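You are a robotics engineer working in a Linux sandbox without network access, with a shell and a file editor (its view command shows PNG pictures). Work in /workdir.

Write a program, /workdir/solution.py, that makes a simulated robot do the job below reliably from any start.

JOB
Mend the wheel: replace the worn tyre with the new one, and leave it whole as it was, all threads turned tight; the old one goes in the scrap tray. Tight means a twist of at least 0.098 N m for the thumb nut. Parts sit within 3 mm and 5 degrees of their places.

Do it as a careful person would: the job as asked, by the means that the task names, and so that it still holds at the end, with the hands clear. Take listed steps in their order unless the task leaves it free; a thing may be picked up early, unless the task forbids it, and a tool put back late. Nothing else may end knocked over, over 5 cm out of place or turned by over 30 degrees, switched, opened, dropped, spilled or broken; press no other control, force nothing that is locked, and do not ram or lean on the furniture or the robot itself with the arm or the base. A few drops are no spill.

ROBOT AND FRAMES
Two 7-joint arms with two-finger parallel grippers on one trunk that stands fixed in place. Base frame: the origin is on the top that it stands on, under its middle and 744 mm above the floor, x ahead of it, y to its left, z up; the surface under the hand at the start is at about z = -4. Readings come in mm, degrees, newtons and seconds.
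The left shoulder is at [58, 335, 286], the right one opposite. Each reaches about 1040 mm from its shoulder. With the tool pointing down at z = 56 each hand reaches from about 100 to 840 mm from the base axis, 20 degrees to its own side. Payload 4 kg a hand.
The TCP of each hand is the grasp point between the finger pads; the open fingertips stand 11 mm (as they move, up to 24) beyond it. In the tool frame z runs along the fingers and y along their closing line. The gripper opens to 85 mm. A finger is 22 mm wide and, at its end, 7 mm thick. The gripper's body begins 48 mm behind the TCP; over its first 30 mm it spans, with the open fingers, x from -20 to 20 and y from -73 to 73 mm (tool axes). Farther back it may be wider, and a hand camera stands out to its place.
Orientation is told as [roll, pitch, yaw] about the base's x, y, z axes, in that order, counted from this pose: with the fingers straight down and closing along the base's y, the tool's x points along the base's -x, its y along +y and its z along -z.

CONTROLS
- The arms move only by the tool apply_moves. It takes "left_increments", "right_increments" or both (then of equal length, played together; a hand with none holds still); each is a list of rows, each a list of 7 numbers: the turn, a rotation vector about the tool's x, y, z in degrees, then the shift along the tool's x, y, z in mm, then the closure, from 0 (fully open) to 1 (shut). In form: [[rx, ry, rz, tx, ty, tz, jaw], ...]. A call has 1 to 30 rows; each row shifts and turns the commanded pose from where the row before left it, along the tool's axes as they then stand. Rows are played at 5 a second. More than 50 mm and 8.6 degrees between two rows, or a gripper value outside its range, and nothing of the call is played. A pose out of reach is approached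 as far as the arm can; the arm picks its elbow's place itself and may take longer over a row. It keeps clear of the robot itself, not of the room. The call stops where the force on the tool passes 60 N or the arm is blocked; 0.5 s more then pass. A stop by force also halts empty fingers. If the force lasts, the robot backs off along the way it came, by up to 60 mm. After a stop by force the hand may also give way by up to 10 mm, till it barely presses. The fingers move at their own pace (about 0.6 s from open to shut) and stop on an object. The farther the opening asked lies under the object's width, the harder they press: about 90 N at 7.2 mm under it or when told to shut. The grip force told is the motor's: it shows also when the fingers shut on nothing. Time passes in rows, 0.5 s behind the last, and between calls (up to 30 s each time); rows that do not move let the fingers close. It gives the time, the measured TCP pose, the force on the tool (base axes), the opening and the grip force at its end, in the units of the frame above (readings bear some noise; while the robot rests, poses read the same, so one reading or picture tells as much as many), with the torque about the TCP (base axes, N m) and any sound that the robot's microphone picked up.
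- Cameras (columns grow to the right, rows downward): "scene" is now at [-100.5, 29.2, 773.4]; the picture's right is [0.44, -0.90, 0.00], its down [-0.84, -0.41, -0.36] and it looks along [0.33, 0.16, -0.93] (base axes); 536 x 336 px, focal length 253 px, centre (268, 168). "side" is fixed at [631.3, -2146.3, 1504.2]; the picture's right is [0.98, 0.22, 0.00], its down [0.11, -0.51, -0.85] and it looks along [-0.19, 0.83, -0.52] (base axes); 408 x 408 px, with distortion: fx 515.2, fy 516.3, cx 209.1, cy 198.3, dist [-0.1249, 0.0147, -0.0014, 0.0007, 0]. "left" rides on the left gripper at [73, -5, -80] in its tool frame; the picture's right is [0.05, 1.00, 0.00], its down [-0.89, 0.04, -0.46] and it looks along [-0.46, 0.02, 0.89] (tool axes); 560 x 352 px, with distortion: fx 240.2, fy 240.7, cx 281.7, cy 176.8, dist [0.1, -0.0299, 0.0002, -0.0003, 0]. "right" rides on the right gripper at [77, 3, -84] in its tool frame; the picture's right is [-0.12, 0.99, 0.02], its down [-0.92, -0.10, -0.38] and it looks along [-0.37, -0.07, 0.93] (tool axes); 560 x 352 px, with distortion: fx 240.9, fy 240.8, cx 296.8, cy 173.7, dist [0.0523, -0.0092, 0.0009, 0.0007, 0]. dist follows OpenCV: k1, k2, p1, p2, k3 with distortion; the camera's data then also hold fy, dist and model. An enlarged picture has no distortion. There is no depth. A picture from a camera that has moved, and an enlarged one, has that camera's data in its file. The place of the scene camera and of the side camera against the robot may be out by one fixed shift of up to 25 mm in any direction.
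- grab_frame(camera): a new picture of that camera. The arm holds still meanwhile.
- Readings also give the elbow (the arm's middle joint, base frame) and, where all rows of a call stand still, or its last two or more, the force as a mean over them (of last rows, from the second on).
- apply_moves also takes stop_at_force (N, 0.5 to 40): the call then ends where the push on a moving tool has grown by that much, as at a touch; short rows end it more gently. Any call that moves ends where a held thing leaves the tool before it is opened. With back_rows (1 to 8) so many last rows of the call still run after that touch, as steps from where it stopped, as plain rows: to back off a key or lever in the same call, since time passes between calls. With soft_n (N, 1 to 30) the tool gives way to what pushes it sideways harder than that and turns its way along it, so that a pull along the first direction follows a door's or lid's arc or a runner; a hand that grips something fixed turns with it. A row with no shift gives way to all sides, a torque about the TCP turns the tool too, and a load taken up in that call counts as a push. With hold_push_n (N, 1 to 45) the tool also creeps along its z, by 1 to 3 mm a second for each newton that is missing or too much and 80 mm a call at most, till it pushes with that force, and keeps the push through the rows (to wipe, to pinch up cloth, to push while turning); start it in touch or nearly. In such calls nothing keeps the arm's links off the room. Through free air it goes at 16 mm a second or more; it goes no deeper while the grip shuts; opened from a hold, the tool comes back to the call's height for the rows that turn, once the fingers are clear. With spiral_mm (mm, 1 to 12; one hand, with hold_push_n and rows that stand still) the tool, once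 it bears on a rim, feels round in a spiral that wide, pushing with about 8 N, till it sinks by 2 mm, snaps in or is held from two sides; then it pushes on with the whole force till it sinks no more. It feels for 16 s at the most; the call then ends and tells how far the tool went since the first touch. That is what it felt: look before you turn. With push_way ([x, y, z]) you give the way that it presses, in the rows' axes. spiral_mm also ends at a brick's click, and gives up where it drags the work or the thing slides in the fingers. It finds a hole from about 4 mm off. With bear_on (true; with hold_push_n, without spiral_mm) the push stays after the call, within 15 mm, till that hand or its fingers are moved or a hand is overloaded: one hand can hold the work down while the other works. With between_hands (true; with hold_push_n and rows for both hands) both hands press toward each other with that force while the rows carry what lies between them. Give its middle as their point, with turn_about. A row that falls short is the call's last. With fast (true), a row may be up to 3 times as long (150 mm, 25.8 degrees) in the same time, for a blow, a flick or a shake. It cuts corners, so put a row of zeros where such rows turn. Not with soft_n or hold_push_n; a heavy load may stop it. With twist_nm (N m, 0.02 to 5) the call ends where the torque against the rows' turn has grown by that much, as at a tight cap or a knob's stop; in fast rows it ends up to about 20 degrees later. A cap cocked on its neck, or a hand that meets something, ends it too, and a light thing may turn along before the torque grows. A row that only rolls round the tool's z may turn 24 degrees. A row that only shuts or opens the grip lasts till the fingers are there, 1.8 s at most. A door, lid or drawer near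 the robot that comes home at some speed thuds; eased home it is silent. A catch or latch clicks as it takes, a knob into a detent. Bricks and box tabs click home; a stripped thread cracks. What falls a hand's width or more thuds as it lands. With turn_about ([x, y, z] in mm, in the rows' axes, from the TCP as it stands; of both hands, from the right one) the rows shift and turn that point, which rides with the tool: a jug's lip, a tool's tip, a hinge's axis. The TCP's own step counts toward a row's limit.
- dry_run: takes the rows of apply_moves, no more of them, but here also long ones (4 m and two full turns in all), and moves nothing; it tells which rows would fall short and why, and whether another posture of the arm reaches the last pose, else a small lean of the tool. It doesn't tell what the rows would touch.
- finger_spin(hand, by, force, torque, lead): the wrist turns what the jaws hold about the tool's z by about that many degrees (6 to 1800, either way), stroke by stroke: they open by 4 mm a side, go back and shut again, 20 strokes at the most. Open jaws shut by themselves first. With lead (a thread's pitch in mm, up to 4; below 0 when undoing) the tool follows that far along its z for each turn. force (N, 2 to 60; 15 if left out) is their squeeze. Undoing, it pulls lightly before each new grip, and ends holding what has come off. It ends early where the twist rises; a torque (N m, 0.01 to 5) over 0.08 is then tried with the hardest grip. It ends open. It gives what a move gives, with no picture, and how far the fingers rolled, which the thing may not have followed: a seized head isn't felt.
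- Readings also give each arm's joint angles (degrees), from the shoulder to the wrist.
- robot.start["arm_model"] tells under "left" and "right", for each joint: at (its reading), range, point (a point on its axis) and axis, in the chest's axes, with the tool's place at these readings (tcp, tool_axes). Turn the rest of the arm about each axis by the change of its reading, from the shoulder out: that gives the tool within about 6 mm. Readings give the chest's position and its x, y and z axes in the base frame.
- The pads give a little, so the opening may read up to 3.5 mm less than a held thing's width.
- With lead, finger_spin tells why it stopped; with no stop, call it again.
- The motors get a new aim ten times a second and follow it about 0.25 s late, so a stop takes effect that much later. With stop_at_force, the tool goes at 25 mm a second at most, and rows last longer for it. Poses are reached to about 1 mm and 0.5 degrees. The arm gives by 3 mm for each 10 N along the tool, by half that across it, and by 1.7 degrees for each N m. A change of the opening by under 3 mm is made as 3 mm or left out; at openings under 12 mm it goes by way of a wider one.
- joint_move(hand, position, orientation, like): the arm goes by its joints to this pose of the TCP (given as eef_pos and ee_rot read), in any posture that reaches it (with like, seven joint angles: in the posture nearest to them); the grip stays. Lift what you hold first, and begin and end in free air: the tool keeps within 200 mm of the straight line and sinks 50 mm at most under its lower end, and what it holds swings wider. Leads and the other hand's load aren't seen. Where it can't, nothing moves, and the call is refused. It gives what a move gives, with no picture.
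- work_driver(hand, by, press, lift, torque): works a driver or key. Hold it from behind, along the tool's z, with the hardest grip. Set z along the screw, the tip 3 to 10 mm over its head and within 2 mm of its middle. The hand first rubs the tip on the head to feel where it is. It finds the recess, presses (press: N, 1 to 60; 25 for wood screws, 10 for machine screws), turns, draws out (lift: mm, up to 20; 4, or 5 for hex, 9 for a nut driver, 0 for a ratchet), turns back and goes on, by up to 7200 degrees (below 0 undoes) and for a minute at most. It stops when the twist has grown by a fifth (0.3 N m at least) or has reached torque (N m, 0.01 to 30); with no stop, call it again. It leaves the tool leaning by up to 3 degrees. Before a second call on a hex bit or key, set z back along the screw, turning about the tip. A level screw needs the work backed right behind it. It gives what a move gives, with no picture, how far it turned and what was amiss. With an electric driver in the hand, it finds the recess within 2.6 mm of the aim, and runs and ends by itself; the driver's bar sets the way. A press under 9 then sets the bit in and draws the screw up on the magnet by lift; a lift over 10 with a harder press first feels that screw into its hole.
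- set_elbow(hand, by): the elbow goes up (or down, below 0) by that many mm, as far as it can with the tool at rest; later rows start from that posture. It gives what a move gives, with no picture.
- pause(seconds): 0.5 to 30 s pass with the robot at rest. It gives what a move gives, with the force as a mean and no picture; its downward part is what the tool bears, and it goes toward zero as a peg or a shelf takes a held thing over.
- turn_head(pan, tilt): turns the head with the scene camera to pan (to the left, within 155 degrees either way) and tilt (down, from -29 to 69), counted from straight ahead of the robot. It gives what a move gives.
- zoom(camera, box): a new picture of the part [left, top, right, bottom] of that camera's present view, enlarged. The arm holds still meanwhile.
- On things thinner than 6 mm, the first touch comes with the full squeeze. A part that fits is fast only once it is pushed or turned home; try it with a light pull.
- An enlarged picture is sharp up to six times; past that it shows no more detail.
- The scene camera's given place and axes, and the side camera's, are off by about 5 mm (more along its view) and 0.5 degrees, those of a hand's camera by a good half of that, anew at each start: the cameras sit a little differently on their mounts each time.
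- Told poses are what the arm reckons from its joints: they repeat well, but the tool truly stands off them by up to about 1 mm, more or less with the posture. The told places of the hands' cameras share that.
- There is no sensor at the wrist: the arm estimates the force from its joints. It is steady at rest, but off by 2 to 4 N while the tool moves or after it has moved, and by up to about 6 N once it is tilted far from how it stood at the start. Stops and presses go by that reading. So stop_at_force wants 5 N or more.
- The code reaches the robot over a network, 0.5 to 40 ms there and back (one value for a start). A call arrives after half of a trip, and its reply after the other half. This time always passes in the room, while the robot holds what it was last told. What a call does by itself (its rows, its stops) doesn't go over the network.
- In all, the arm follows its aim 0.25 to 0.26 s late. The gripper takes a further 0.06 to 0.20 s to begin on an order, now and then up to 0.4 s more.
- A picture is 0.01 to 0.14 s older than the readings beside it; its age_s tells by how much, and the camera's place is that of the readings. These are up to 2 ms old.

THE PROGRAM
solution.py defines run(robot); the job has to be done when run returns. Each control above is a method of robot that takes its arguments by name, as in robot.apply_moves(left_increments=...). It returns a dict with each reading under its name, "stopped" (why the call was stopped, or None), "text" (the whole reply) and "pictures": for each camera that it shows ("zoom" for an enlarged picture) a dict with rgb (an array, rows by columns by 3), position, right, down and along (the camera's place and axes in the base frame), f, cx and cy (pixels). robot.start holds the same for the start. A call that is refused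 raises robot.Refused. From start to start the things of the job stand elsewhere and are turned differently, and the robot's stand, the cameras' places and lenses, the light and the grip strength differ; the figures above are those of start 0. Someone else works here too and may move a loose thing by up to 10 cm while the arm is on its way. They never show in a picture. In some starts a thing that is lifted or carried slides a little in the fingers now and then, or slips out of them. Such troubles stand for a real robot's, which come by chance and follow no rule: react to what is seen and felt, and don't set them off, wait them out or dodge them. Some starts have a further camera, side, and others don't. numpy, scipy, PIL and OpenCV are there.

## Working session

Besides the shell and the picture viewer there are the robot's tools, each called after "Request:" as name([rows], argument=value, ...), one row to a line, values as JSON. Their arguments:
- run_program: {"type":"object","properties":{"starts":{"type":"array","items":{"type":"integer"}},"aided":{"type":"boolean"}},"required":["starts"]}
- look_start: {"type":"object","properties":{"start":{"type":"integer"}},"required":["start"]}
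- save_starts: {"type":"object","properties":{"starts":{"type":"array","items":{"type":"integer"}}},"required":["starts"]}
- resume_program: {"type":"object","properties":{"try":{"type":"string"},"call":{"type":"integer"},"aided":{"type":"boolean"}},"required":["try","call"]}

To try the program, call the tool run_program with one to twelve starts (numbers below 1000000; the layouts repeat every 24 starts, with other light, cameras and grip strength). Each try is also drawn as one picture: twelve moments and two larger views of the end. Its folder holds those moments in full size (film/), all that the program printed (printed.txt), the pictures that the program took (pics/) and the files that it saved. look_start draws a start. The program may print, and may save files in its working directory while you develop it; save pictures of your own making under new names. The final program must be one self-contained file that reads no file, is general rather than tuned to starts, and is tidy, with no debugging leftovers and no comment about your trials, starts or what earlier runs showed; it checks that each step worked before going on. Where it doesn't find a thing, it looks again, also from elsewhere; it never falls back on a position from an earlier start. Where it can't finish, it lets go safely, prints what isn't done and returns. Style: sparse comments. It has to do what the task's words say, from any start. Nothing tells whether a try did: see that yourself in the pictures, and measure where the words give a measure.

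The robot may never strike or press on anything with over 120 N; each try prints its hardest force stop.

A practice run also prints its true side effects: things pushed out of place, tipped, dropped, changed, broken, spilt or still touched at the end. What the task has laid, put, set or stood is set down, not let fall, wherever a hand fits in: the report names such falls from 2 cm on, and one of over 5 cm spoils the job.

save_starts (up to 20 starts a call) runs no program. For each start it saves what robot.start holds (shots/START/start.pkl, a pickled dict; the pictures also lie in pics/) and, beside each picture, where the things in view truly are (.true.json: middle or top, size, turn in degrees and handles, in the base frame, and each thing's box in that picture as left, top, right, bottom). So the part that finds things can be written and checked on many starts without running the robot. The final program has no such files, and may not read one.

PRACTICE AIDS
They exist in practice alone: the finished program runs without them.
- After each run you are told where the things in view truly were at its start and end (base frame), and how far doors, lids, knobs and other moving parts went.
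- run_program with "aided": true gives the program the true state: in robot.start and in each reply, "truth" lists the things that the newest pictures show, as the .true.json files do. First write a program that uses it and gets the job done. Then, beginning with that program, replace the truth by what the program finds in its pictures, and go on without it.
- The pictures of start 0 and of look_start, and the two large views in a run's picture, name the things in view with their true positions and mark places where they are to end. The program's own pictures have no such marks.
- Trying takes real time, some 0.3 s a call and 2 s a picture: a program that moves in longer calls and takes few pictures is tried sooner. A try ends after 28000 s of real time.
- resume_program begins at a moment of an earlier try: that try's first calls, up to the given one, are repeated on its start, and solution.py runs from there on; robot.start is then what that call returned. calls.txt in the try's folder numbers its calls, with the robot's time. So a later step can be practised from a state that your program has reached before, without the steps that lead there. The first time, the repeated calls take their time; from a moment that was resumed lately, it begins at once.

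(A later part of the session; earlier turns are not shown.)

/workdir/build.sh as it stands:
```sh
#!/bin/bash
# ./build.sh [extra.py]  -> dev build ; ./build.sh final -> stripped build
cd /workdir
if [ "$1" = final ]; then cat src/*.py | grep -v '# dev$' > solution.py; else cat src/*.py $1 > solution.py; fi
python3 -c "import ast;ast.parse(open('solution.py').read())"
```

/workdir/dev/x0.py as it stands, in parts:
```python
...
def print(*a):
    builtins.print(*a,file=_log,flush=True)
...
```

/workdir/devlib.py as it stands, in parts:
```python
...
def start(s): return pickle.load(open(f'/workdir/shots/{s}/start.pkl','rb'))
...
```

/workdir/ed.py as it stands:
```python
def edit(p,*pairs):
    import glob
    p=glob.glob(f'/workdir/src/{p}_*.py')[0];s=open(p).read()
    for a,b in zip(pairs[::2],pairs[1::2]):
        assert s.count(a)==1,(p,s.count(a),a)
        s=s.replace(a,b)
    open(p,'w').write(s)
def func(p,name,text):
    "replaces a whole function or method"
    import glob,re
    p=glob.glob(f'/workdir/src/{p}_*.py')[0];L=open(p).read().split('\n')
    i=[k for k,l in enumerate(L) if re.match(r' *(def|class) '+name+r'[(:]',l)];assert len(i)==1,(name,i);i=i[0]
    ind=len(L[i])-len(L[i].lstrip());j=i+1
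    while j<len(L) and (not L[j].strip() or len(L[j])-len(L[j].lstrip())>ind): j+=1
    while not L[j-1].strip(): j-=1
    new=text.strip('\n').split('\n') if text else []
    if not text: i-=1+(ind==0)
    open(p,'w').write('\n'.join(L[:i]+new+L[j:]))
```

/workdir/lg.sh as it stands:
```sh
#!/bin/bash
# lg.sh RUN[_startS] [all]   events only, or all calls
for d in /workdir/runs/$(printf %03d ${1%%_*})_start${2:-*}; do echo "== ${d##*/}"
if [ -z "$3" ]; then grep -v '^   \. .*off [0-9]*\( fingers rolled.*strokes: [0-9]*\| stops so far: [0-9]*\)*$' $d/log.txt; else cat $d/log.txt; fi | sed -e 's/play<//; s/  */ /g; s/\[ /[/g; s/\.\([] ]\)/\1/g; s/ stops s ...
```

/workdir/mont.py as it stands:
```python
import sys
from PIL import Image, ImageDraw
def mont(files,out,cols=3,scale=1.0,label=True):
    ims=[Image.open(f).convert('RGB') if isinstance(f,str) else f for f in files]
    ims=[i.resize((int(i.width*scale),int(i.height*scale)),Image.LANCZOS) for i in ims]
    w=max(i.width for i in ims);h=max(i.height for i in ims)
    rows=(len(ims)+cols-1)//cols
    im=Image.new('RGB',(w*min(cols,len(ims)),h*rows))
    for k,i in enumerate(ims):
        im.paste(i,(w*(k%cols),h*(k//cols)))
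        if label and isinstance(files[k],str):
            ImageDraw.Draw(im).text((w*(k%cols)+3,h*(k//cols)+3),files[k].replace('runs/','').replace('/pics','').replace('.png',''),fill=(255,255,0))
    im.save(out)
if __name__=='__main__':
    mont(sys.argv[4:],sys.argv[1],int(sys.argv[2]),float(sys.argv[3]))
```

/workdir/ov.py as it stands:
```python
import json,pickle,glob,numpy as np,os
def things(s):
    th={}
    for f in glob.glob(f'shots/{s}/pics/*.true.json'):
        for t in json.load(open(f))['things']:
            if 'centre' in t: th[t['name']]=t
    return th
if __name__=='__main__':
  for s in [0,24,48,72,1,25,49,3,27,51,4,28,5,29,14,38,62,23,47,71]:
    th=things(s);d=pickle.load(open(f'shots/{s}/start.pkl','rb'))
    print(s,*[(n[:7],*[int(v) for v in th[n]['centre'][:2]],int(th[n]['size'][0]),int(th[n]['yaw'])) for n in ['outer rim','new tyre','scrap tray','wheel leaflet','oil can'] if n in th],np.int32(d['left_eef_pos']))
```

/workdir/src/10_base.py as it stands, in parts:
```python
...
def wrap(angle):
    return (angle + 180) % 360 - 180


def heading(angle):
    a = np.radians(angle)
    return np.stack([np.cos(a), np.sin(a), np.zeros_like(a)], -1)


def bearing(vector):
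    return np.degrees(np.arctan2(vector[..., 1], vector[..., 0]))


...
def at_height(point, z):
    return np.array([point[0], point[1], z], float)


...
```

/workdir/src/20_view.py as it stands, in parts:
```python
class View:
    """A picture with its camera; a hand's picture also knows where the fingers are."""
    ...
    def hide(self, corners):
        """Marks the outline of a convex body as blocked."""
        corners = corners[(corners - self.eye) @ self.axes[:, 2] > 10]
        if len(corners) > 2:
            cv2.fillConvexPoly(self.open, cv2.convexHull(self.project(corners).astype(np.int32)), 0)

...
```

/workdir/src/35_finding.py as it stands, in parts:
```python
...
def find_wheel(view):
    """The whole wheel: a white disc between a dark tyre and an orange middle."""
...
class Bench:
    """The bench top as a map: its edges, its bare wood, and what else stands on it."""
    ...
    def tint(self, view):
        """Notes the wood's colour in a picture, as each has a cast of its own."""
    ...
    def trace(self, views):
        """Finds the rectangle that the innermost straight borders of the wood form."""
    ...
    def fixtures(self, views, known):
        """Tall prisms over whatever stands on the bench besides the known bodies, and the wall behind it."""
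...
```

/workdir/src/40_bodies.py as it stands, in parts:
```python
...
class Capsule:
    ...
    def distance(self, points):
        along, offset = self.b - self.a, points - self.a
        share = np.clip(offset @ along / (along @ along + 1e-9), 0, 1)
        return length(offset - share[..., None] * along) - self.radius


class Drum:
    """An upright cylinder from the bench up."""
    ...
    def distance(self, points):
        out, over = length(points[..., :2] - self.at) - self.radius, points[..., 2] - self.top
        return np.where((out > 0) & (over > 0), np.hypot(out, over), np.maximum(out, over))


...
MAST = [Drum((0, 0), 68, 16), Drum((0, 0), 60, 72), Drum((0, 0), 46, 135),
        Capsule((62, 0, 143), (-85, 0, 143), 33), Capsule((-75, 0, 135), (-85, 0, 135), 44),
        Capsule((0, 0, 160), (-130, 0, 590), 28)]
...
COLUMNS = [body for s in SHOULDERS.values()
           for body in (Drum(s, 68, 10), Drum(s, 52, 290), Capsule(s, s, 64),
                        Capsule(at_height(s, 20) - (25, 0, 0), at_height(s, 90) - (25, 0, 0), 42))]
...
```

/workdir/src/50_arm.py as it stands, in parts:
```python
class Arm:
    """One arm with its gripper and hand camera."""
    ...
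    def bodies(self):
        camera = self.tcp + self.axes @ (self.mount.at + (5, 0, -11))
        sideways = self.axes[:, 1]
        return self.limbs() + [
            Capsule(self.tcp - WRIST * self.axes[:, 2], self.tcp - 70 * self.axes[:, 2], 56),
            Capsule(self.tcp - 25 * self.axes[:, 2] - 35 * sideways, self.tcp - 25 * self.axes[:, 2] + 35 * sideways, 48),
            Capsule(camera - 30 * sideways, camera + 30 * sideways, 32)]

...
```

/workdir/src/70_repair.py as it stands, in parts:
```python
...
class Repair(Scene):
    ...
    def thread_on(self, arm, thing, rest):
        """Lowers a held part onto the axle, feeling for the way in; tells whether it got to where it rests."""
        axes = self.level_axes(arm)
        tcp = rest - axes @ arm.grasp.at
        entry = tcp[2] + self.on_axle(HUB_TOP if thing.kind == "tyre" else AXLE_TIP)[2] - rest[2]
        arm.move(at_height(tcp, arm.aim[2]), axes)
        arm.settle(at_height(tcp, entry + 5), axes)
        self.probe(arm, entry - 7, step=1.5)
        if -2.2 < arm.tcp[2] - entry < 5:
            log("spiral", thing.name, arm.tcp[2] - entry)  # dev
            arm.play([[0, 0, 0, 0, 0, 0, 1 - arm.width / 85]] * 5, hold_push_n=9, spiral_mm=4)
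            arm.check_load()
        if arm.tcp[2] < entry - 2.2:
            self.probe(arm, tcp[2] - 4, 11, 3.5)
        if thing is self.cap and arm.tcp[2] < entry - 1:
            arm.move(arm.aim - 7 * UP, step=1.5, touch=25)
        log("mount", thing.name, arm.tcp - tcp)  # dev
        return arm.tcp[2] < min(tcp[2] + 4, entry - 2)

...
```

```bash
cd /workdir && python3 - <<'E'
from ed import *
edit(70,"        if -2.2 < arm.tcp[2] - entry < 5:","        if max(entry - 5.5, tcp[2] + 1.8) < arm.tcp[2] < entry + 6:")
E
./build.sh; cat > t9.py <<'E'
from devlib import *
for s in (0,5,9,13,15,19):
    st=start(s);th=things(s);v=View(st['pictures']['scene'])
    class R: start=st
    for b in MAST+COLUMNS+Arm(R,'left').bodies()+Arm(R,'right').bodies(): v.hide(b.corners)
    w=find_wheel(v);b=Bench(v,w.at);b.tint(v);b.trace([v]);b.tint(v)
    bl,wall=b.fixtures([v],[Drum(w.at,90,60),Drum(w.at,35,125)]+[Drum(th[n]['centre'],r,30) for n,r in(('new tyre',85),('scrap tray',145)) if n in th])
    l=th['wheel leaflet'];n=heading(l['yaw']-90);c=np.array(l['centre']);foot=at_height(c+n*l['size'][1]/2,l['foot_top_z'][0]);top=at_height(c-n*l['size'][1]/2,l['foot_top_z'][1]);t=heading(l['yaw'])*l['size'][0]/2
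    print(s,round(wrap(bearing(bl[0].normals[-1])-l['yaw']+90)),bl[0].distance(np.array([foot+t,foot-t,top+t,top-t])))
E
python3 t9.py
```

```text
0 1 [ 15.54   8.32   5.48 -38.15]
5 0 [  4.29  14.78 -29.65   8.47]
9 1 [ 18.05   8.56 -30.82 -11.46]
13 0 [ 6.42 12.38 -7.65 -7.65]
15 -1 [ 27.51  28.87  -3.88 -18.23]
19 -1 [  7.67  -6.21  12.37 -42.56]
```

Request:
run_program(starts=[0,1,3,4,5,6,7,8,9,10,11,12], aided=true)

```text
start 0: the program ran to its end; ended at 571 s after 261 calls; force stops 0; side effects: none; picture: runs/018_start0/film.png
truly, at the start (base frame, mm): new tyre middle [65.0, 522.0, 9.0], turned -50.0 degrees; outer rim middle [121.0, 184.0, 57.0], turned -84.0 degrees; reflector ring middle [121.0, 184.0, 62.0], turned -84.0 degrees; thumb nut middle [121.0, 184.0, 93.0], turned 150.0 degrees; axle cap middle [121.0, 184.0, 105.0], turned -84.0 degrees; worn tyre middle [121.0, 184.0, 40.0], turned -84.0 degrees; scrap tray top [220.0, -165.0, 0.0], turned -101.0 degrees; wheel leaflet middle [360.0, 220.0, 125.0], turned -104.0 degrees; scrap tray middle [220.0, -165.0, 8.0], turned -101.0 degrees
truly, at the end (base frame, mm): inner rim middle [121.0, 184.0, 31.0], turned -85.0 degrees; new tyre middle [65.0, 522.0, 9.0], turned -50.0 degrees; outer rim middle [199.0, 316.0, 11.0], turned -2.0 degrees; reflector ring middle [199.0, 316.0, 16.0], turned -2.0 degrees; flanged bush middle [199.0, 316.0, 25.0], turned -2.0 degrees; axle spacer middle [-1.0, 209.0, 0.0], turned 130.0 degrees; thumb nut middle [2.0, 136.0, 2.0], turned -178.0 degrees; axle cap middle [164.0, 64.0, 3.0], turned -122.0 degrees; worn tyre middle [215.0, -165.0, 12.0], turned -81.0 degrees; scrap tray top [220.0, -165.0, 0.0], turned -101.0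 degrees; wheel leaflet middle [360.0, 220.0, 125.0], turned -104.0 degrees
Stopped: the right arm found no place to wait. Not done: fit the new tyre; refit the outer rim; refit the spacer; refit the thumb nut; tighten the thumb nut; refit the axle cap; press the axle cap home.

start 1: the program ran to its end; ended at 591 s after 277 calls; force stops 0; side effects: none; picture: runs/018_start1/film.png
truly, at the start (base frame, mm): new tyre middle [-164.0, 364.0, 3.0], turned -96.0 degrees; outer rim middle [52.0, 152.0, 54.0], turned 134.0 degrees; reflector ring middle [52.0, 152.0, 59.0], turned 134.0 degrees; thumb nut middle [52.0, 152.0, 91.0], turned 134.0 degrees; axle cap middle [52.0, 152.0, 104.0], turned 134.0 degrees; worn tyre middle [52.0, 152.0, 36.0], turned 134.0 degrees; scrap tray top [345.0, -155.0, -6.0], turned -172.0 degrees; scrap tray middle [345.0, -155.0, 2.0], turned -172.0 degrees
truly, at the end (base frame, mm): inner rim middle [52.0, 152.0, 27.0], turned 134.0 degrees; new tyre middle [-164.0, 364.0, 3.0], turned -96.0 degrees; outer rim middle [221.0, 86.0, 5.0], turned 135.0 degrees; reflector ring middle [220.0, 86.0, 11.0], turned 135.0 degrees; flanged bush middle [221.0, 86.0, 21.0], turned 135.0 degrees; axle spacer middle [184.0, -23.0, -6.0], turned 135.0 degrees; thumb nut middle [186.0, 213.0, -5.0], turned 138.0 degrees; worn tyre middle [341.0, -152.0, 7.0], turned 134.0 degrees; scrap tray top [345.0, -155.0, -6.0], turned -172.0 degrees
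Stopped: the right arm found no way to its work. Not done: fit the new tyre; refit the outer rim; refit the spacer; refit the thumb nut; tighten the thumb nut; refit the axle cap; press the axle cap home.

start 3: the program ran to its end; ended at 1002 s after 512 calls; force stops 0; side effects: none; picture: runs/018_start3/film.png
truly, at the start (base frame, mm): new tyre middle [161.0, -18.0, 11.0], turned -60.0 degrees; outer rim middle [118.0, 191.0, 60.0], turned 94.0 degrees; reflector ring middle [118.0, 191.0, 65.0], turned 94.0 degrees; flanged bush middle [118.0, 191.0, 75.0], turned 94.0 degrees; thumb nut middle [118.0, 191.0, 97.0], turned -176.0 degrees; axle cap middle [118.0, 191.0, 109.0], turned 94.0 degrees; worn tyre middle [118.0, 191.0, 44.0], turned 94.0 degrees; scrap tray middle [111.0, 574.0, 11.0], turned 89.0 degrees
truly, at the end (base frame, mm): inner rim middle [118.0, 191.0, 35.0], turned 92.0 degrees; new tyre middle [117.0, 191.0, 44.0], turned 28.0 degrees; outer rim middle [118.0, 191.0, 60.0], turned 94.0 degrees; reflector ring middle [118.0, 191.0, 65.0], turned 94.0 degrees; flanged bush middle [118.0, 191.0, 75.0], turned 94.0 degrees; axle spacer middle [118.0, 191.0, 86.0], turned 94.0 degrees; thumb nut middle [118.0, 191.0, 96.0], turned -172.0 degrees; axle cap middle [119.0, 191.0, 110.0], turned 94.0 degrees; worn tyre middle [113.0, 570.0, 15.0], turned 33.0 degrees; scrap tray middle [112.0, 575.0, 11.0], turned 88.0 degrees
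The wheel is mended and the worn tyre is in the scrap tray.

start 4: the program ran to its end; ended at 1055 s after 519 calls; force stops 0; side effects: none; picture: runs/018_start4/film.png
truly, at the start (base frame, mm): new tyre middle [-153.0, 124.0, 8.0], turned -125.0 degrees; outer rim middle [104.0, -127.0, 56.0], turned -45.0 degrees; reflector ring middle [104.0, -127.0, 61.0], turned -45.0 degrees; flanged bush middle [104.0, -127.0, 70.0], turned -45.0 degrees; thumb nut middle [104.0, -127.0, 91.0], turned -45.0 degrees; axle cap middle [104.0, -127.0, 104.0], turned -45.0 degrees; worn tyre middle [104.0, -127.0, 40.0], turned -45.0 degrees; scrap tray top [265.0, -331.0, 0.0], turned -51.0 degrees; wheel leaflet middle [319.0, 83.0, 132.0], turned -55.0 degrees; scrap tray middle [265.0, -331.0, 8.0], turned -51.0 degrees
truly, at the end (base frame, mm): new tyre middle [104.0, -127.0, 40.0], turned -166.0 degrees; outer rim middle [104.0, -126.0, 56.0], turned -45.0 degrees; reflector ring middle [104.0, -126.0, 61.0], turned -46.0 degrees; flanged bush middle [104.0, -126.0, 70.0], turned -45.0 degrees; axle spacer middle [104.0, -126.0, 82.0], turned -47.0 degrees; thumb nut middle [104.0, -127.0, 91.0], turned 110.0 degrees; axle cap middle [104.0, -127.0, 104.0], turned -46.0 degrees; worn tyre middle [304.0, -334.0, 12.0], turned 12.0 degrees; scrap tray top [305.0, -330.0, 0.0], turned -44.0 degrees; wheel leaflet middle [319.0, 83.0, 132.0], turned -55.0 degrees; scrap tray middle [305.0, -330.0, 8.0], turned -44.0 degrees
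The wheel is mended and the worn tyre is in the scrap tray.

start 5: the program ran to its end; ended at 39 s after 21 calls; force stops 0; side effects: none; picture: runs/018_start5/film.png
truly, at the start (base frame, mm): new tyre middle [144.0, -106.0, 10.0], turned 180.0 degrees; outer rim middle [273.0, -308.0, 58.0], turned -40.0 degrees; reflector ring middle [273.0, -308.0, 63.0], turned -40.0 degrees; flanged bush middle [273.0, -308.0, 72.0], turned -40.0 degrees; thumb nut middle [273.0, -308.0, 93.0], turned -40.0 degrees; axle cap middle [273.0, -308.0, 106.0], turned -40.0 degrees; worn tyre middle [273.0, -308.0, 41.0], turned -40.0 degrees; scrap tray top [478.0, -555.0, 1.0], turned -44.0 degrees; wheel leaflet middle [473.0, -67.0, 131.0], turned -43.0 degrees; scrap tray middle [478.0, -555.0, 9.0], turned -44.0 degrees
truly, at the end (base frame, mm): new tyre middle [144.0, -106.0, 10.0], turned 180.0 degrees; outer rim middle [273.0, -308.0, 58.0], turned -40.0 degrees; reflector ring middle [273.0, -308.0, 63.0], turned -40.0 degrees; flanged bush middle [273.0, -308.0, 72.0], turned -40.0 degrees; axle spacer middle [273.0, -308.0, 83.0], turned -40.0 degrees; thumb nut middle [273.0, -308.0, 93.0], turned -40.0 degrees; axle cap middle [273.0, -308.0, 106.0], turned -40.0 degrees; worn tyre middle [273.0, -308.0, 41.0], turned -40.0 degrees; scrap tray top [478.0, -555.0, 1.0], turned -44.0 degrees; wheel leaflet middle [473.0, -67.0, 131.0], turned -43.0 degrees; scrap tray middle [478.0, -555.0, 9.0], turned -44.0 degrees
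Stopped: the left arm found no way to its work. Not done: find the wheel, the new tyre and the tray; pull off the axle cap; undo the thumb nut; take off the spacer; take off the outer rim; put the worn tyre in the scrap tray; fit the new tyre; refit the outer rim; refit the spacer; refit the thumb nut; tighten the thumb nut; refit the axle cap; press the axle cap home.

start 6: the program ran to its end; ended at 988 s after 470 calls; force stops 0; side effects: none; picture: runs/018_start6/film.png
truly, at the start (base frame, mm): new tyre middle [194.0, -483.0, 2.0], turned 102.0 degrees; outer rim middle [164.0, -89.0, 51.0], turned -83.0 degrees; reflector ring middle [164.0, -89.0, 56.0], turned -83.0 degrees; thumb nut middle [164.0, -89.0, 87.0], turned -83.0 degrees; axle cap middle [164.0, -89.0, 100.0], turned -83.0 degrees; worn tyre middle [164.0, -89.0, 34.0], turned -83.0 degrees; scrap tray top [152.0, 122.0, -6.0], turned -85.0 degrees; wheel leaflet middle [427.0, -15.0, 113.0], turned -85.0 degrees; oil can middle [566.0, -515.0, 76.0], turned -124.0 degrees
truly, at the end (base frame, mm): new tyre middle [165.0, -89.0, 34.0], turned 82.0 degrees; outer rim middle [164.0, -89.0, 51.0], turned -83.0 degrees; reflector ring middle [164.0, -88.0, 56.0], turned -83.0 degrees; flanged bush middle [164.0, -89.0, 66.0], turned -83.0 degrees; axle spacer middle [164.0, -88.0, 77.0], turned -83.0 degrees; thumb nut middle [164.0, -89.0, 87.0], turned 152.0 degrees; axle cap middle [164.0, -89.0, 101.0], turned -83.0 degrees; worn tyre middle [148.0, 123.0, 6.0], turned -30.0 degrees; scrap tray top [152.0, 122.0, -6.0], turned -85.0 degrees; oil can middle [566.0, -515.0, 76.0], turned -124.0 degrees
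Stopped: the axle cap does not go home. Not done: press the axle cap home.

start 7: the program ran to its end; ended at 907 s after 442 calls; force stops 0; side effects: none; picture: runs/018_start7/film.png
truly, at the start (base frame, mm): new tyre middle [269.0, -249.0, 7.0], turned -59.0 degrees; outer rim middle [172.0, -2.0, 55.0], turned 84.0 degrees; reflector ring middle [172.0, -2.0, 60.0], turned 84.0 degrees; thumb nut middle [172.0, -2.0, 91.0], turned 84.0 degrees; axle cap middle [172.0, -2.0, 104.0], turned 84.0 degrees; worn tyre middle [172.0, -2.0, 39.0], turned 84.0 degrees; scrap tray top [227.0, 187.0, -2.0], turned 61.0 degrees; scrap tray middle [227.0, 187.0, 6.0], turned 61.0 degrees
truly, at the end (base frame, mm): new tyre middle [172.0, -2.0, 39.0], turned -59.0 degrees; outer rim middle [172.0, -2.0, 55.0], turned 84.0 degrees; reflector ring middle [172.0, -2.0, 60.0], turned 84.0 degrees; flanged bush middle [172.0, -2.0, 70.0], turned 84.0 degrees; axle spacer middle [172.0, -3.0, 81.0], turned 88.0 degrees; thumb nut middle [172.0, -2.0, 91.0], turned 40.0 degrees; axle cap middle [172.0, -2.0, 104.0], turned 84.0 degrees; worn tyre middle [225.0, 187.0, 11.0], turned 120.0 degrees; scrap tray top [227.0, 187.0, -2.0], turned 61.0 degrees
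The wheel is mended and the worn tyre is in the scrap tray.

start 8: the program ran to its end; ended at 993 s after 468 calls; force stops 0; side effects: wheel tyre old was dropped, not set down; picture: runs/018_start8/film.png
truly, at the start (base frame, mm): new tyre middle [249.0, 449.0, 7.0], turned -63.0 degrees; outer rim middle [135.0, 173.0, 55.0], turned -89.0 degrees; reflector ring middle [135.0, 173.0, 60.0], turned -89.0 degrees; thumb nut middle [135.0, 173.0, 90.0], turned -89.0 degrees; axle cap middle [135.0, 173.0, 103.0], turned -89.0 degrees; worn tyre middle [135.0, 173.0, 38.0], turned -89.0 degrees; scrap tray top [276.0, -172.0, -2.0], turned -88.0 degrees; wheel leaflet middle [494.0, 75.0, 123.0], turned -93.0 degrees; scrap tray middle [276.0, -172.0, 6.0], turned -88.0 degrees
truly, at the end (base frame, mm): new tyre middle [135.0, 174.0, 38.0], turned -58.0 degrees; outer rim middle [135.0, 173.0, 55.0], turned -89.0 degrees; reflector ring middle [135.0, 173.0, 60.0], turned -89.0 degrees; flanged bush middle [135.0, 173.0, 69.0], turned -89.0 degrees; axle spacer middle [135.0, 174.0, 80.0], turned -87.0 degrees; thumb nut middle [135.0, 173.0, 90.0], turned 79.0 degrees; axle cap middle [135.0, 173.0, 103.0], turned -88.0 degrees; worn tyre middle [281.0, -152.0, 10.0], turned -140.0 degrees; scrap tray top [277.0, -164.0, -2.0], turned -88.0 degrees; oil can middle [574.0, -350.0, 82.0], turned -72.0 degrees
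The wheel is mended and the worn tyre is in the scrap tray.

start 9: the program ran to its end; ended at 432 s after 233 calls; force stops 0; side effects: none; picture: runs/018_start9/film.png
truly, at the start (base frame, mm): new tyre middle [168.0, 28.0, 6.0], turned -125.0 degrees; outer rim middle [87.0, -185.0, 54.0], turned -94.0 degrees; reflector ring middle [87.0, -185.0, 60.0], turned -94.0 degrees; thumb nut middle [87.0, -185.0, 90.0], turned -94.0 degrees; axle cap middle [87.0, -185.0, 103.0], turned -94.0 degrees; worn tyre middle [87.0, -185.0, 38.0], turned -94.0 degrees; scrap tray top [22.0, -562.0, -3.0], turned -119.0 degrees; wheel leaflet middle [407.0, -152.0, 121.0], turned -81.0 degrees; oil can middle [375.0, -771.0, 90.0], turned -136.0 degrees
truly, at the end (base frame, mm): new tyre middle [168.0, 28.0, 6.0], turned -125.0 degrees; outer rim middle [87.0, -185.0, 54.0], turned -94.0 degrees; reflector ring middle [87.0, -185.0, 60.0], turned -94.0 degrees; flanged bush middle [87.0, -185.0, 69.0], turned -94.0 degrees; axle spacer middle [87.0, -185.0, 80.0], turned -94.0 degrees; thumb nut middle [87.0, -185.0, 96.0], turned -98.0 degrees; axle cap middle [201.0, -126.0, 1.0], turned -94.0 degrees; worn tyre middle [87.0, -185.0, 38.0], turned -94.0 degrees; scrap tray top [22.0, -562.0, -3.0], turned -119.0 degrees; oil can middle [375.0, -771.0, 90.0], turned -136.0 degrees; scrap tray middle [22.0, -562.0, 5.0], turned -119.0 degrees
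Stopped: the thumb nut does not come off. Not done: undo the thumb nut; take off the spacer; take off the outer rim; put the worn tyre in the scrap tray; fit the new tyre; refit the outer rim; refit the spacer; refit the thumb nut; tighten the thumb nut; refit the axle cap; press the axle cap home.

start 10: the program ran to its end; ended at 706 s after 359 calls; force stops 0; side effects: wheel tyre was dropped, not set down; picture: runs/018_start10/film.png
truly, at the start (base frame, mm): new tyre middle [180.0, 491.0, 6.0], turned 127.0 degrees; outer rim middle [83.0, 145.0, 55.0], turned -91.0 degrees; reflector ring middle [83.0, 145.0, 60.0], turned -91.0 degrees; thumb nut middle [83.0, 145.0, 91.0], turned -91.0 degrees; axle cap middle [83.0, 145.0, 104.0], turned -91.0 degrees; worn tyre middle [83.0, 145.0, 38.0], turned -91.0 degrees; scrap tray top [9.0, -165.0, -3.0], turned -91.0 degrees; wheel leaflet middle [358.0, 72.0, 120.0], turned -96.0 degrees
truly, at the end (base frame, mm): inner rim middle [83.0, 145.0, 29.0], turned -88.0 degrees; new tyre middle [205.0, 186.0, 19.0], turned 12.0 degrees; outer rim middle [195.0, 282.0, 8.0], turned -45.0 degrees; reflector ring middle [195.0, 283.0, 13.0], turned -44.0 degrees; flanged bush middle [195.0, 282.0, 23.0], turned -44.0 degrees; axle spacer middle [-17.0, 222.0, -3.0], turned -63.0 degrees; thumb nut middle [198.0, 105.0, -1.0], turned 78.0 degrees; axle cap middle [178.0, 62.0, 1.0], turned -105.0 degrees; worn tyre middle [9.0, -160.0, 10.0], turned 130.0 degrees; scrap tray top [9.0, -165.0, -3.0], turned -91.0 degrees; oil can middle [484.0, -356.0, 82.0], turned -128.0 degrees
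Stopped: the new tyre could not be made out. Not done: fit the new tyre; refit the outer rim; refit the spacer; refit the thumb nut; tighten the thumb nut; refit the axle cap; press the axle cap home.

start 11: the program ran to its end; ended at 899 s after 436 calls; force stops 0; side effects: none; picture: runs/018_start11/film.png
truly, at the start (base frame, mm): new tyre middle [177.0, 48.0, 8.0], turned 168.0 degrees; outer rim middle [176.0, -158.0, 57.0], turned -84.0 degrees; reflector ring middle [176.0, -158.0, 63.0], turned -84.0 degrees; thumb nut middle [176.0, -158.0, 94.0], turned -84.0 degrees; worn tyre middle [176.0, -158.0, 41.0], turned -84.0 degrees; scrap tray top [280.0, -398.0, -1.0], turned -77.0 degrees; wheel leaflet middle [516.0, -162.0, 128.0], turned -84.0 degrees; scrap tray middle [280.0, -398.0, 8.0], turned -77.0 degrees; oil can middle [571.0, -696.0, 96.0], turned -145.0 degrees
truly, at the end (base frame, mm): new tyre middle [177.0, -158.0, 41.0], turned 158.0 degrees; outer rim middle [176.0, -158.0, 57.0], turned -85.0 degrees; reflector ring middle [176.0, -158.0, 63.0], turned -84.0 degrees; flanged bush middle [176.0, -158.0, 72.0], turned -85.0 degrees; axle spacer middle [176.0, -158.0, 84.0], turned -83.0 degrees; thumb nut middle [176.0, -158.0, 94.0], turned -134.0 degrees; axle cap middle [176.0, -158.0, 107.0], turned -85.0 degrees; worn tyre middle [285.0, -396.0, 12.0], turned -118.0 degrees; scrap tray top [280.0, -400.0, -1.0], turned -77.0 degrees; oil can middle [571.0, -696.0, 96.0], turned -145.0 degrees; scrap tray middle [280.0, -400.0, 8.0], turned -77.0 degrees
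The wheel is mended and the worn tyre is in the scrap tray.

start 12: the program ran to its end; ended at 928 s after 438 calls; force stops 0; side effects: none; picture: runs/018_start12/film.png
truly, at the start (base frame, mm): new tyre middle [160.0, 81.0, 9.0], turned 68.0 degrees; outer rim middle [161.0, -167.0, 60.0], turned -93.0 degrees; reflector ring middle [161.0, -167.0, 65.0], turned -93.0 degrees; flanged bush middle [161.0, -167.0, 75.0], turned -93.0 degrees; thumb nut middle [161.0, -167.0, 98.0], turned -93.0 degrees; axle cap middle [161.0, -167.0, 111.0], turned -93.0 degrees; worn tyre middle [161.0, -167.0, 43.0], turned -93.0 degrees; scrap tray top [179.0, -516.0, 0.0], turned -95.0 degrees; wheel leaflet middle [455.0, -118.0, 129.0], turned -94.0 degrees; oil can middle [538.0, -646.0, 87.0], turned -128.0 degrees; scrap tray middle [179.0, -516.0, 9.0], turned -95.0 degrees
truly, at the end (base frame, mm): new tyre middle [160.0, -167.0, 43.0], turned 66.0 degrees; outer rim middle [161.0, -167.0, 60.0], turned -93.0 degrees; reflector ring middle [161.0, -167.0, 65.0], turned -92.0 degrees; flanged bush middle [161.0, -167.0, 75.0], turned -92.0 degrees; axle spacer middle [160.0, -167.0, 87.0], turned -93.0 degrees; thumb nut middle [161.0, -167.0, 98.0], turned 1.0 degrees; axle cap middle [161.0, -167.0, 111.0], turned -96.0 degrees; worn tyre middle [176.0, -519.0, 13.0], turned -106.0 degrees; scrap tray top [179.0, -516.0, 0.0], turned -95.0 degrees; oil can middle [538.0, -646.0, 87.0], turned -128.0 degrees; scrap tray middle [179.0, -516.0, 9.0], turned -95.0 degrees
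The wheel is mended and the worn tyre is in the scrap tray.
```

```bash
cd /workdir; for s in 0 1 5; do ./lg.sh 18 $s | cut -c1-220 | (head -1; tail -9); done
```

```text
== 018_start0
hold new tyre left -12.0 [2.9 -58.7 37.5]
route right none [440 -330 341.1] 180.0 0.0
route right none [434.2 -396 341.1] 125.0 0.0
route right none [417.1 -460 341.1] 205.0 0.0
route right none [473.6 -257.1 341.1] 145.0 0.0
route right none [440 -330 341.1] 180.0 0.0
route right none [434.2 -396 341.1] 125.0 0.0
route right none [417.1 -460 341.1] 205.0 0.0
route right none [473.6 -257.1 341.1] 145.0 0.0
== 018_start1
hold new tyre right -22.0 [6.1 -61.9 39 ]
route right none [-171.1 303.7 51.6] -194.98 -22.0
TROUBLE the right arm found no way to its work
route right [-89 290 140 -105 0] [-89 291 140 -105 0] [-89 291 140 -105 0]
spot new tyre [-163.8 365.8 -10 ] 0.97 ERR[0.2 1.8 -0.3] tilt 0.0/0
hold new tyre right -22.0 [6.1 -61.9 39 ]
route right none [-171.2 303.7 51.6] -194.98 -22.0
TROUBLE the right arm found no way to its work
route right [-89 290 140 -105 0] [-40 145 140 -90 0] [235 -30 140 -150 0] [417 -460 140 -155 0] [417 -460 335 -155 0]
== 018_start5
```

```bash
cd /workdir && grep -h -E "TROUBLE|spiral|^cap proud|^== " <(./lg.sh 18) | cut -c1-150 | uniq -c | cut -c5-
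```

```text
  1 == 018_start0
  1 == 018_start1
  8 TROUBLE the right arm found no way to its work
  1 == 018_start10
  1 TROUBLE the tyre slipped out of the fingers
  7 TROUBLE the new tyre could not be made out
  1 == 018_start11
  1 TROUBLE the rim slipped out of the fingers
  1 spiral new tyre -3.66
  1 cap proud -0.1
  1 == 018_start12
  1 spiral new tyre -4.44
  1 TROUBLE the axle cap is no longer where it was
  1 cap proud 0.1
  1 == 018_start3
  1 TROUBLE the scrap tray is no longer where it was
  1 TROUBLE the right arm found no way to its work
  1 spiral thumb nut -2.74
  1 cap proud 1.0
  1 == 018_start4
  1 TROUBLE the worn tyre does not go down into the tray
  1 cap proud 0.2
  1 == 018_start5
  1 == 018_start6
  2 cap proud 1.2
  1 == 018_start7
  1 cap proud 0.0
  1 == 018_start8
  1 cap proud -0.1
  1 == 018_start9
  8 TROUBLE the thumb nut does not come off
```

```bash
cd /workdir && ./lg.sh 18 0 all | awk '/STEP fit the new/,0' | cut -c1-200 | head -22; ./lg.sh 18 5 all | cut -c1-210 | tail -22;  ./lg.sh 18 9 all | awk '/STEP undo/,0' | cut -c1-200 | grep -v '^route' | sed -n '2,7p;50,72p'
```

```text
STEP fit the new tyre call 255 real 583
route right [270 -149 146 107 -20] [210 20 146 90 -20] [210 370 146 120 -20] [190 399 146 122 -20] [190 399 146 122 -20]
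  256 r 563.3 move<<genexpr> [269.5 -148.6 146.3] 107 F [-0.5 -0.2 1.2] op 35.2 0.5 q [23 11 6 136 -35 39 -62] off 1
  257 r 565.6 move<<genexpr> [210 19.5 146.1] 90 F [-1.6 0.2 0.6] op 35.2 0.1 q [71 14 15 131 -40 23 -111] off 18
  258 r 567.9 move<<genexpr> [210.6 369.2 146.2] 120 F [-1.3 -0.3 1.5] op 35.2 0.1 q [76 54 13 53 -29 63 -119] off 24
  259 r 569.4 move<<genexpr> [190.2 399.9 146.7] 122 F [-2.1 0.3 0.3] op 35.2 0.0 q [78 59 13 44 -28 67 -122] off 20
spot new tyre [65.8 521.4 -3.9] 0.9 ERR[0.8 -0.6 -0.9] tilt 0.0/0
hold new tyre left -12.0 [2.9 -58.7 37.5]
  261 l 570.8 jaws<pick [270.3 693.2 338.3] -120 F [-0.7 0 0.5] op 37.6 0.1 q [-38 16 30 84 -8 83 8] off 38
route right none [440 -330 341.1] 180.0 0.0
route right none [434.2 -396 341.1] 125.0 0.0
route right none [417.1 -460 341.1] 205.0 0.0
route right none [473.6 -257.1 341.1] 145.0 0.0
route right none [440 -330 341.1] 180.0 0.0
route right none [434.2 -396 341.1] 125.0 0.0
route right none [417.1 -460 341.1] 205.0 0.0
route right none [473.6 -257.1 341.1] 145.0 0.0
== 018_start5
  0 l 0.0 __init__<__init__<__init__ [542.3 -40.9 318.2] 0 F [0 0 0] op 85.1 0.1 q [36 45 -5 37 4 98 141] off 14
  0 r 0.0 __init__<__init__<__init__ [389.8 -562.6 334.7] 0 F [0 0 0] op 85.1 0.0 q [-16 13 25 87 -6 81 -139] off 27
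STEP find the wheel, the new tyre and the tray call 0 real 0
spot new tyre [151.6 -109.6 -6.4] 1.0 ERR[7.6 -3.6 -4.1] tilt 0.0/0
spot scrap tray [485.7 -562.6 -6.4] 0.88 ERR[7.7 -7.6 -3.4] tilt 0.0/0
chart [278.9 -312.7 26 ] [486 228 660 654] [array([657., -105]), array([979., -401])]
  10 l 12.5 move<unfold [515.6 -72.9 339.3] 0 F [-0.3 0.2 0.4] op 85.1 0.0 q [40 46 -5 32 4 102 137] off 13
  11 r 13.2 move<unfold [390 -562.2 339.1] 0 F [0.6 0.5 0.2] op 85.1 0.0 q [-16 13 25 87 -6 82 -139] off 27
route left [516 -73 339 -0 0] [351 86 339 140 0] [351 86 339 140 0]
  12 l 17.4 move<<genexpr> [350.4 85.7 338.1] 140 F [-0.2 0.4 1.6] op 85.1 0.0 q [55 9 18 91 -3 80 3] off 13
route right [390 -562 205 -0 0] [354 -313 205 345 0] [354 -313 205 345 0]
  13 r 20.0 move<<genexpr> [389.6 -562.4 204.7] 0 F [-1.3 0.7 1 ] op 85.1 0.0 q [-17 20 25 104 -10 58 -135] off 40
  14 r 23.5 move<<genexpr> [378.5 -479.5 205.1] 115 F [-0.5 0.3 1.2] op 85.1 0.0 q [-24 13 2 112 0 55 -39] off 3
  15 r 27.0 move<<genexpr> [365.3 -396.3 204.4] -130 F [0.7 -0.2 -0.5] op 85.1 0.1 q [-31 9 -21 118 4 53 58] off 27
  16 r 30.5 move<<genexpr> [353.7 -313.2 204.4] -15 F [0.2 -0.8 -0.4] op 85.1 0.2 q [-34 9 -41 120 7 53 154] off 43
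route right [354 -313 205 -15 0] [382 -600 205 -220 0] [382 -600 339 -220 0]
  18 r 34.6 move<<genexpr> [368.4 -456.4 204.6] -117 F [-0.4 1 -0.6] op 85.1 0.2 q [-37 12 -17 115 4 54 81] off 27
  19 r 37.7 move<<genexpr> [382.2 -599.7 204.3] 140 F [-0.8 0.3 1.4] op 85.1 0.0 q [-36 21 6 100 -2 59 3] off 5
  20 r 39.2 move<<genexpr> [381.9 -599.6 339 ] 140 F [0.5 1.2 0.6] op 85.1 0.1 q [-35 15 7 83 -2 82 2] off 3
route left none [253.9 -287.7 244.8] 139.98 0.0
route left [351 86 339 140 0] [351 86 339 140 0] [351 86 339 140 0]
  80 l 117.3 jaws<spin_nut [200.4 -125.8 52.4] -140 F [-0.3 0.5 -0.8] op 44.1 0.0 q [86 42 21 100 -22 42 -94] off 62
  81 l 119.3 move<<genexpr> [200.5 -125.5 136.9] -140 F [-1.2 0.8 -0.6] op 44.1 0.0 q [89 34 25 96 -17 54 -98] off 60
  82 l 121.6 move<<genexpr> [87.5 -184.8 137 ] 150 F [-0.8 0.3 -1 ] op 44.1 0.0 q [90 37 5 87 -4 56 -54] off 8
nut height 63.97 0.72 ERR[0.8 0 1.2] tilt 0.0/0
  84 l 123.5 move<probe [88.3 -184.8 110.2] 150 F [-0.2 -1.6 0.6] op 44.1 0.0 q [90 39 5 88 -4 53 -54] off 8
  85 l 124.3 move<settle [88.3 -184.8 110.5] 150 F [-0.2 -1.6 0.6] op 44.1 0.1 q [90 39 5 88 -4 53 -54] off 8
  128 l 325.5 settle<spin_nut [87.8 -185.7 116.9] 150 F [-1.8 -0.1 0.3] op 44.7 0.1 q [83 39 -6 88 5 54 -61] off 24
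  129 l 332.7 call<spin_nut<undo_nut [87.8 -184.7 117.4] -120 F [0.3 2.1 -1.1] op 44.7 0.2 q [97 39 18 88 -14 55 -136] off 43 fingers rolled: -90.0 strokes: 2
  130 l 333.8 jaws<undo_nut [87.8 -184.7 117.4] -120 F [0.3 2.1 -1.1] op 29.6 18.7 q [97 39 18 88 -14 55 -136] off 43
  131 l 335.0 move<probe [88.1 -184 119.7] -120 F [0.2 4 1.8] op 29.6 18.2 q [97 39 18 88 -14 55 -136] off 43 @3: TOUCH
  132 l 336.5 move<probe [87.8 -186.3 125.2] -120 F [-1.1 0.7 3.2] op 24.8 0.1 q [98 39 18 88 -13 55 -136] off 43 @4: TOUCH
  133 l 338.1 jaws<free_hands [87.7 -186.6 125.3] -120 F [-1.5 1.8 -1.1] op 50.8 0.0 q [98 38 18 88 -13 55 -136] off 43
  134 l 338.8 move<free_hands [87.3 -185.5 140.1] -120 F [-1.7 0.2 0.2] op 50.8 0.0 q [98 37 18 87 -13 57 -136] off 43
  135 l 339.7 move<<genexpr> [87.5 -184.3 148.4] -120 F [-1.6 1 0.1] op 50.8 0.0 q [98 37 18 87 -12 59 -137] off 43
  136 l 341.1 move<<genexpr> [62.6 -185 148.4] -150 F [-1 -0.8 -0.6] op 50.8 0.2 q [96 36 10 86 -7 58 -114] off 21
examine thumb nut [-0.2 0.2 0 ] 0.67 ERR[0.6 0.2 0.7] tilt 0.2/0
hold thumb nut left 0.0 [0 0 25.1]
  138 l 341.9 jaws<pick [62.7 -184.9 148.6] -150 F [-1 -0.8 -0.7] op 50.8 0.1 q [96 36 10 86 -7 58 -114] off 21
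  139 l 342.9 move<<genexpr> [88.2 -184.9 148.7] -135 F [-1.6 -0.5 0.2] op 50.8 0.1 q [96 36 14 86 -10 58 -124] off 32
  140 l 343.8 move<<genexpr> [87.6 -185 131.2] -135 F [-3.6 0.5 -0.1] op 50.8 0.1 q [96 38 14 88 -10 56 -124] off 32
examine thumb nut [-0.1 -0.1 0 ] 0.82 ERR[0.7 -0.1 0.7] tilt 0.0/0
  142 l 344.6 move<pick [87.5 -185 131.5] -135 F [-3.6 0.6 -0.1] op 50.8 0.0 q [96 38 14 88 -10 56 -124] off 32
  143 l 346.1 move<probe [87.2 -185.3 112.2] -135 F [-3.4 -0.3 -0.2] op 50.8 0.0 q [95 39 14 89 -10 53 -123] off 32
  144 l 346.8 move<settle [87.3 -185.4 112.5] -135 F [-3.4 -0.4 -0.3] op 50.8 0.0 q [95 39 14 89 -10 53 -123] off 33
  145 l 347.5 settle<pick [87.4 -185.6 115.8] -135 F [-3 -0.6 -0.3] op 50.8 0.0 q [95 39 14 88 -10 54 -123] off 32
  146 l 348.3 settle<pick [87.9 -184.7 116.5] -135 F [-3 -0.5 -0.2] op 50.8 0.1 q [95 39 14 88 -10 54 -123] off 33
  147 l 349.2 jaws<pick [87.7 -184.7 116.7] -135 F [-3.4 0.1 0.2] op 31.5 42.4 q [95 39 14 88 -10 54 -123] off 32
  148 l 350.5 move<probe [87.7 -184.7 116.7] -135 F [-3.1 -0.4 -0.1] op 31.5 42.6 q [95 39 14 88 -10 54 -123] off 32 @4: TOUCH
  149 l 351.2 move<let_go [87.7 -184.7 116.7] -135 F [-3.1 -0.4 -0.1] op 31.5 42.5 q [95 39 14 88 -10 54 -123] off 32
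```

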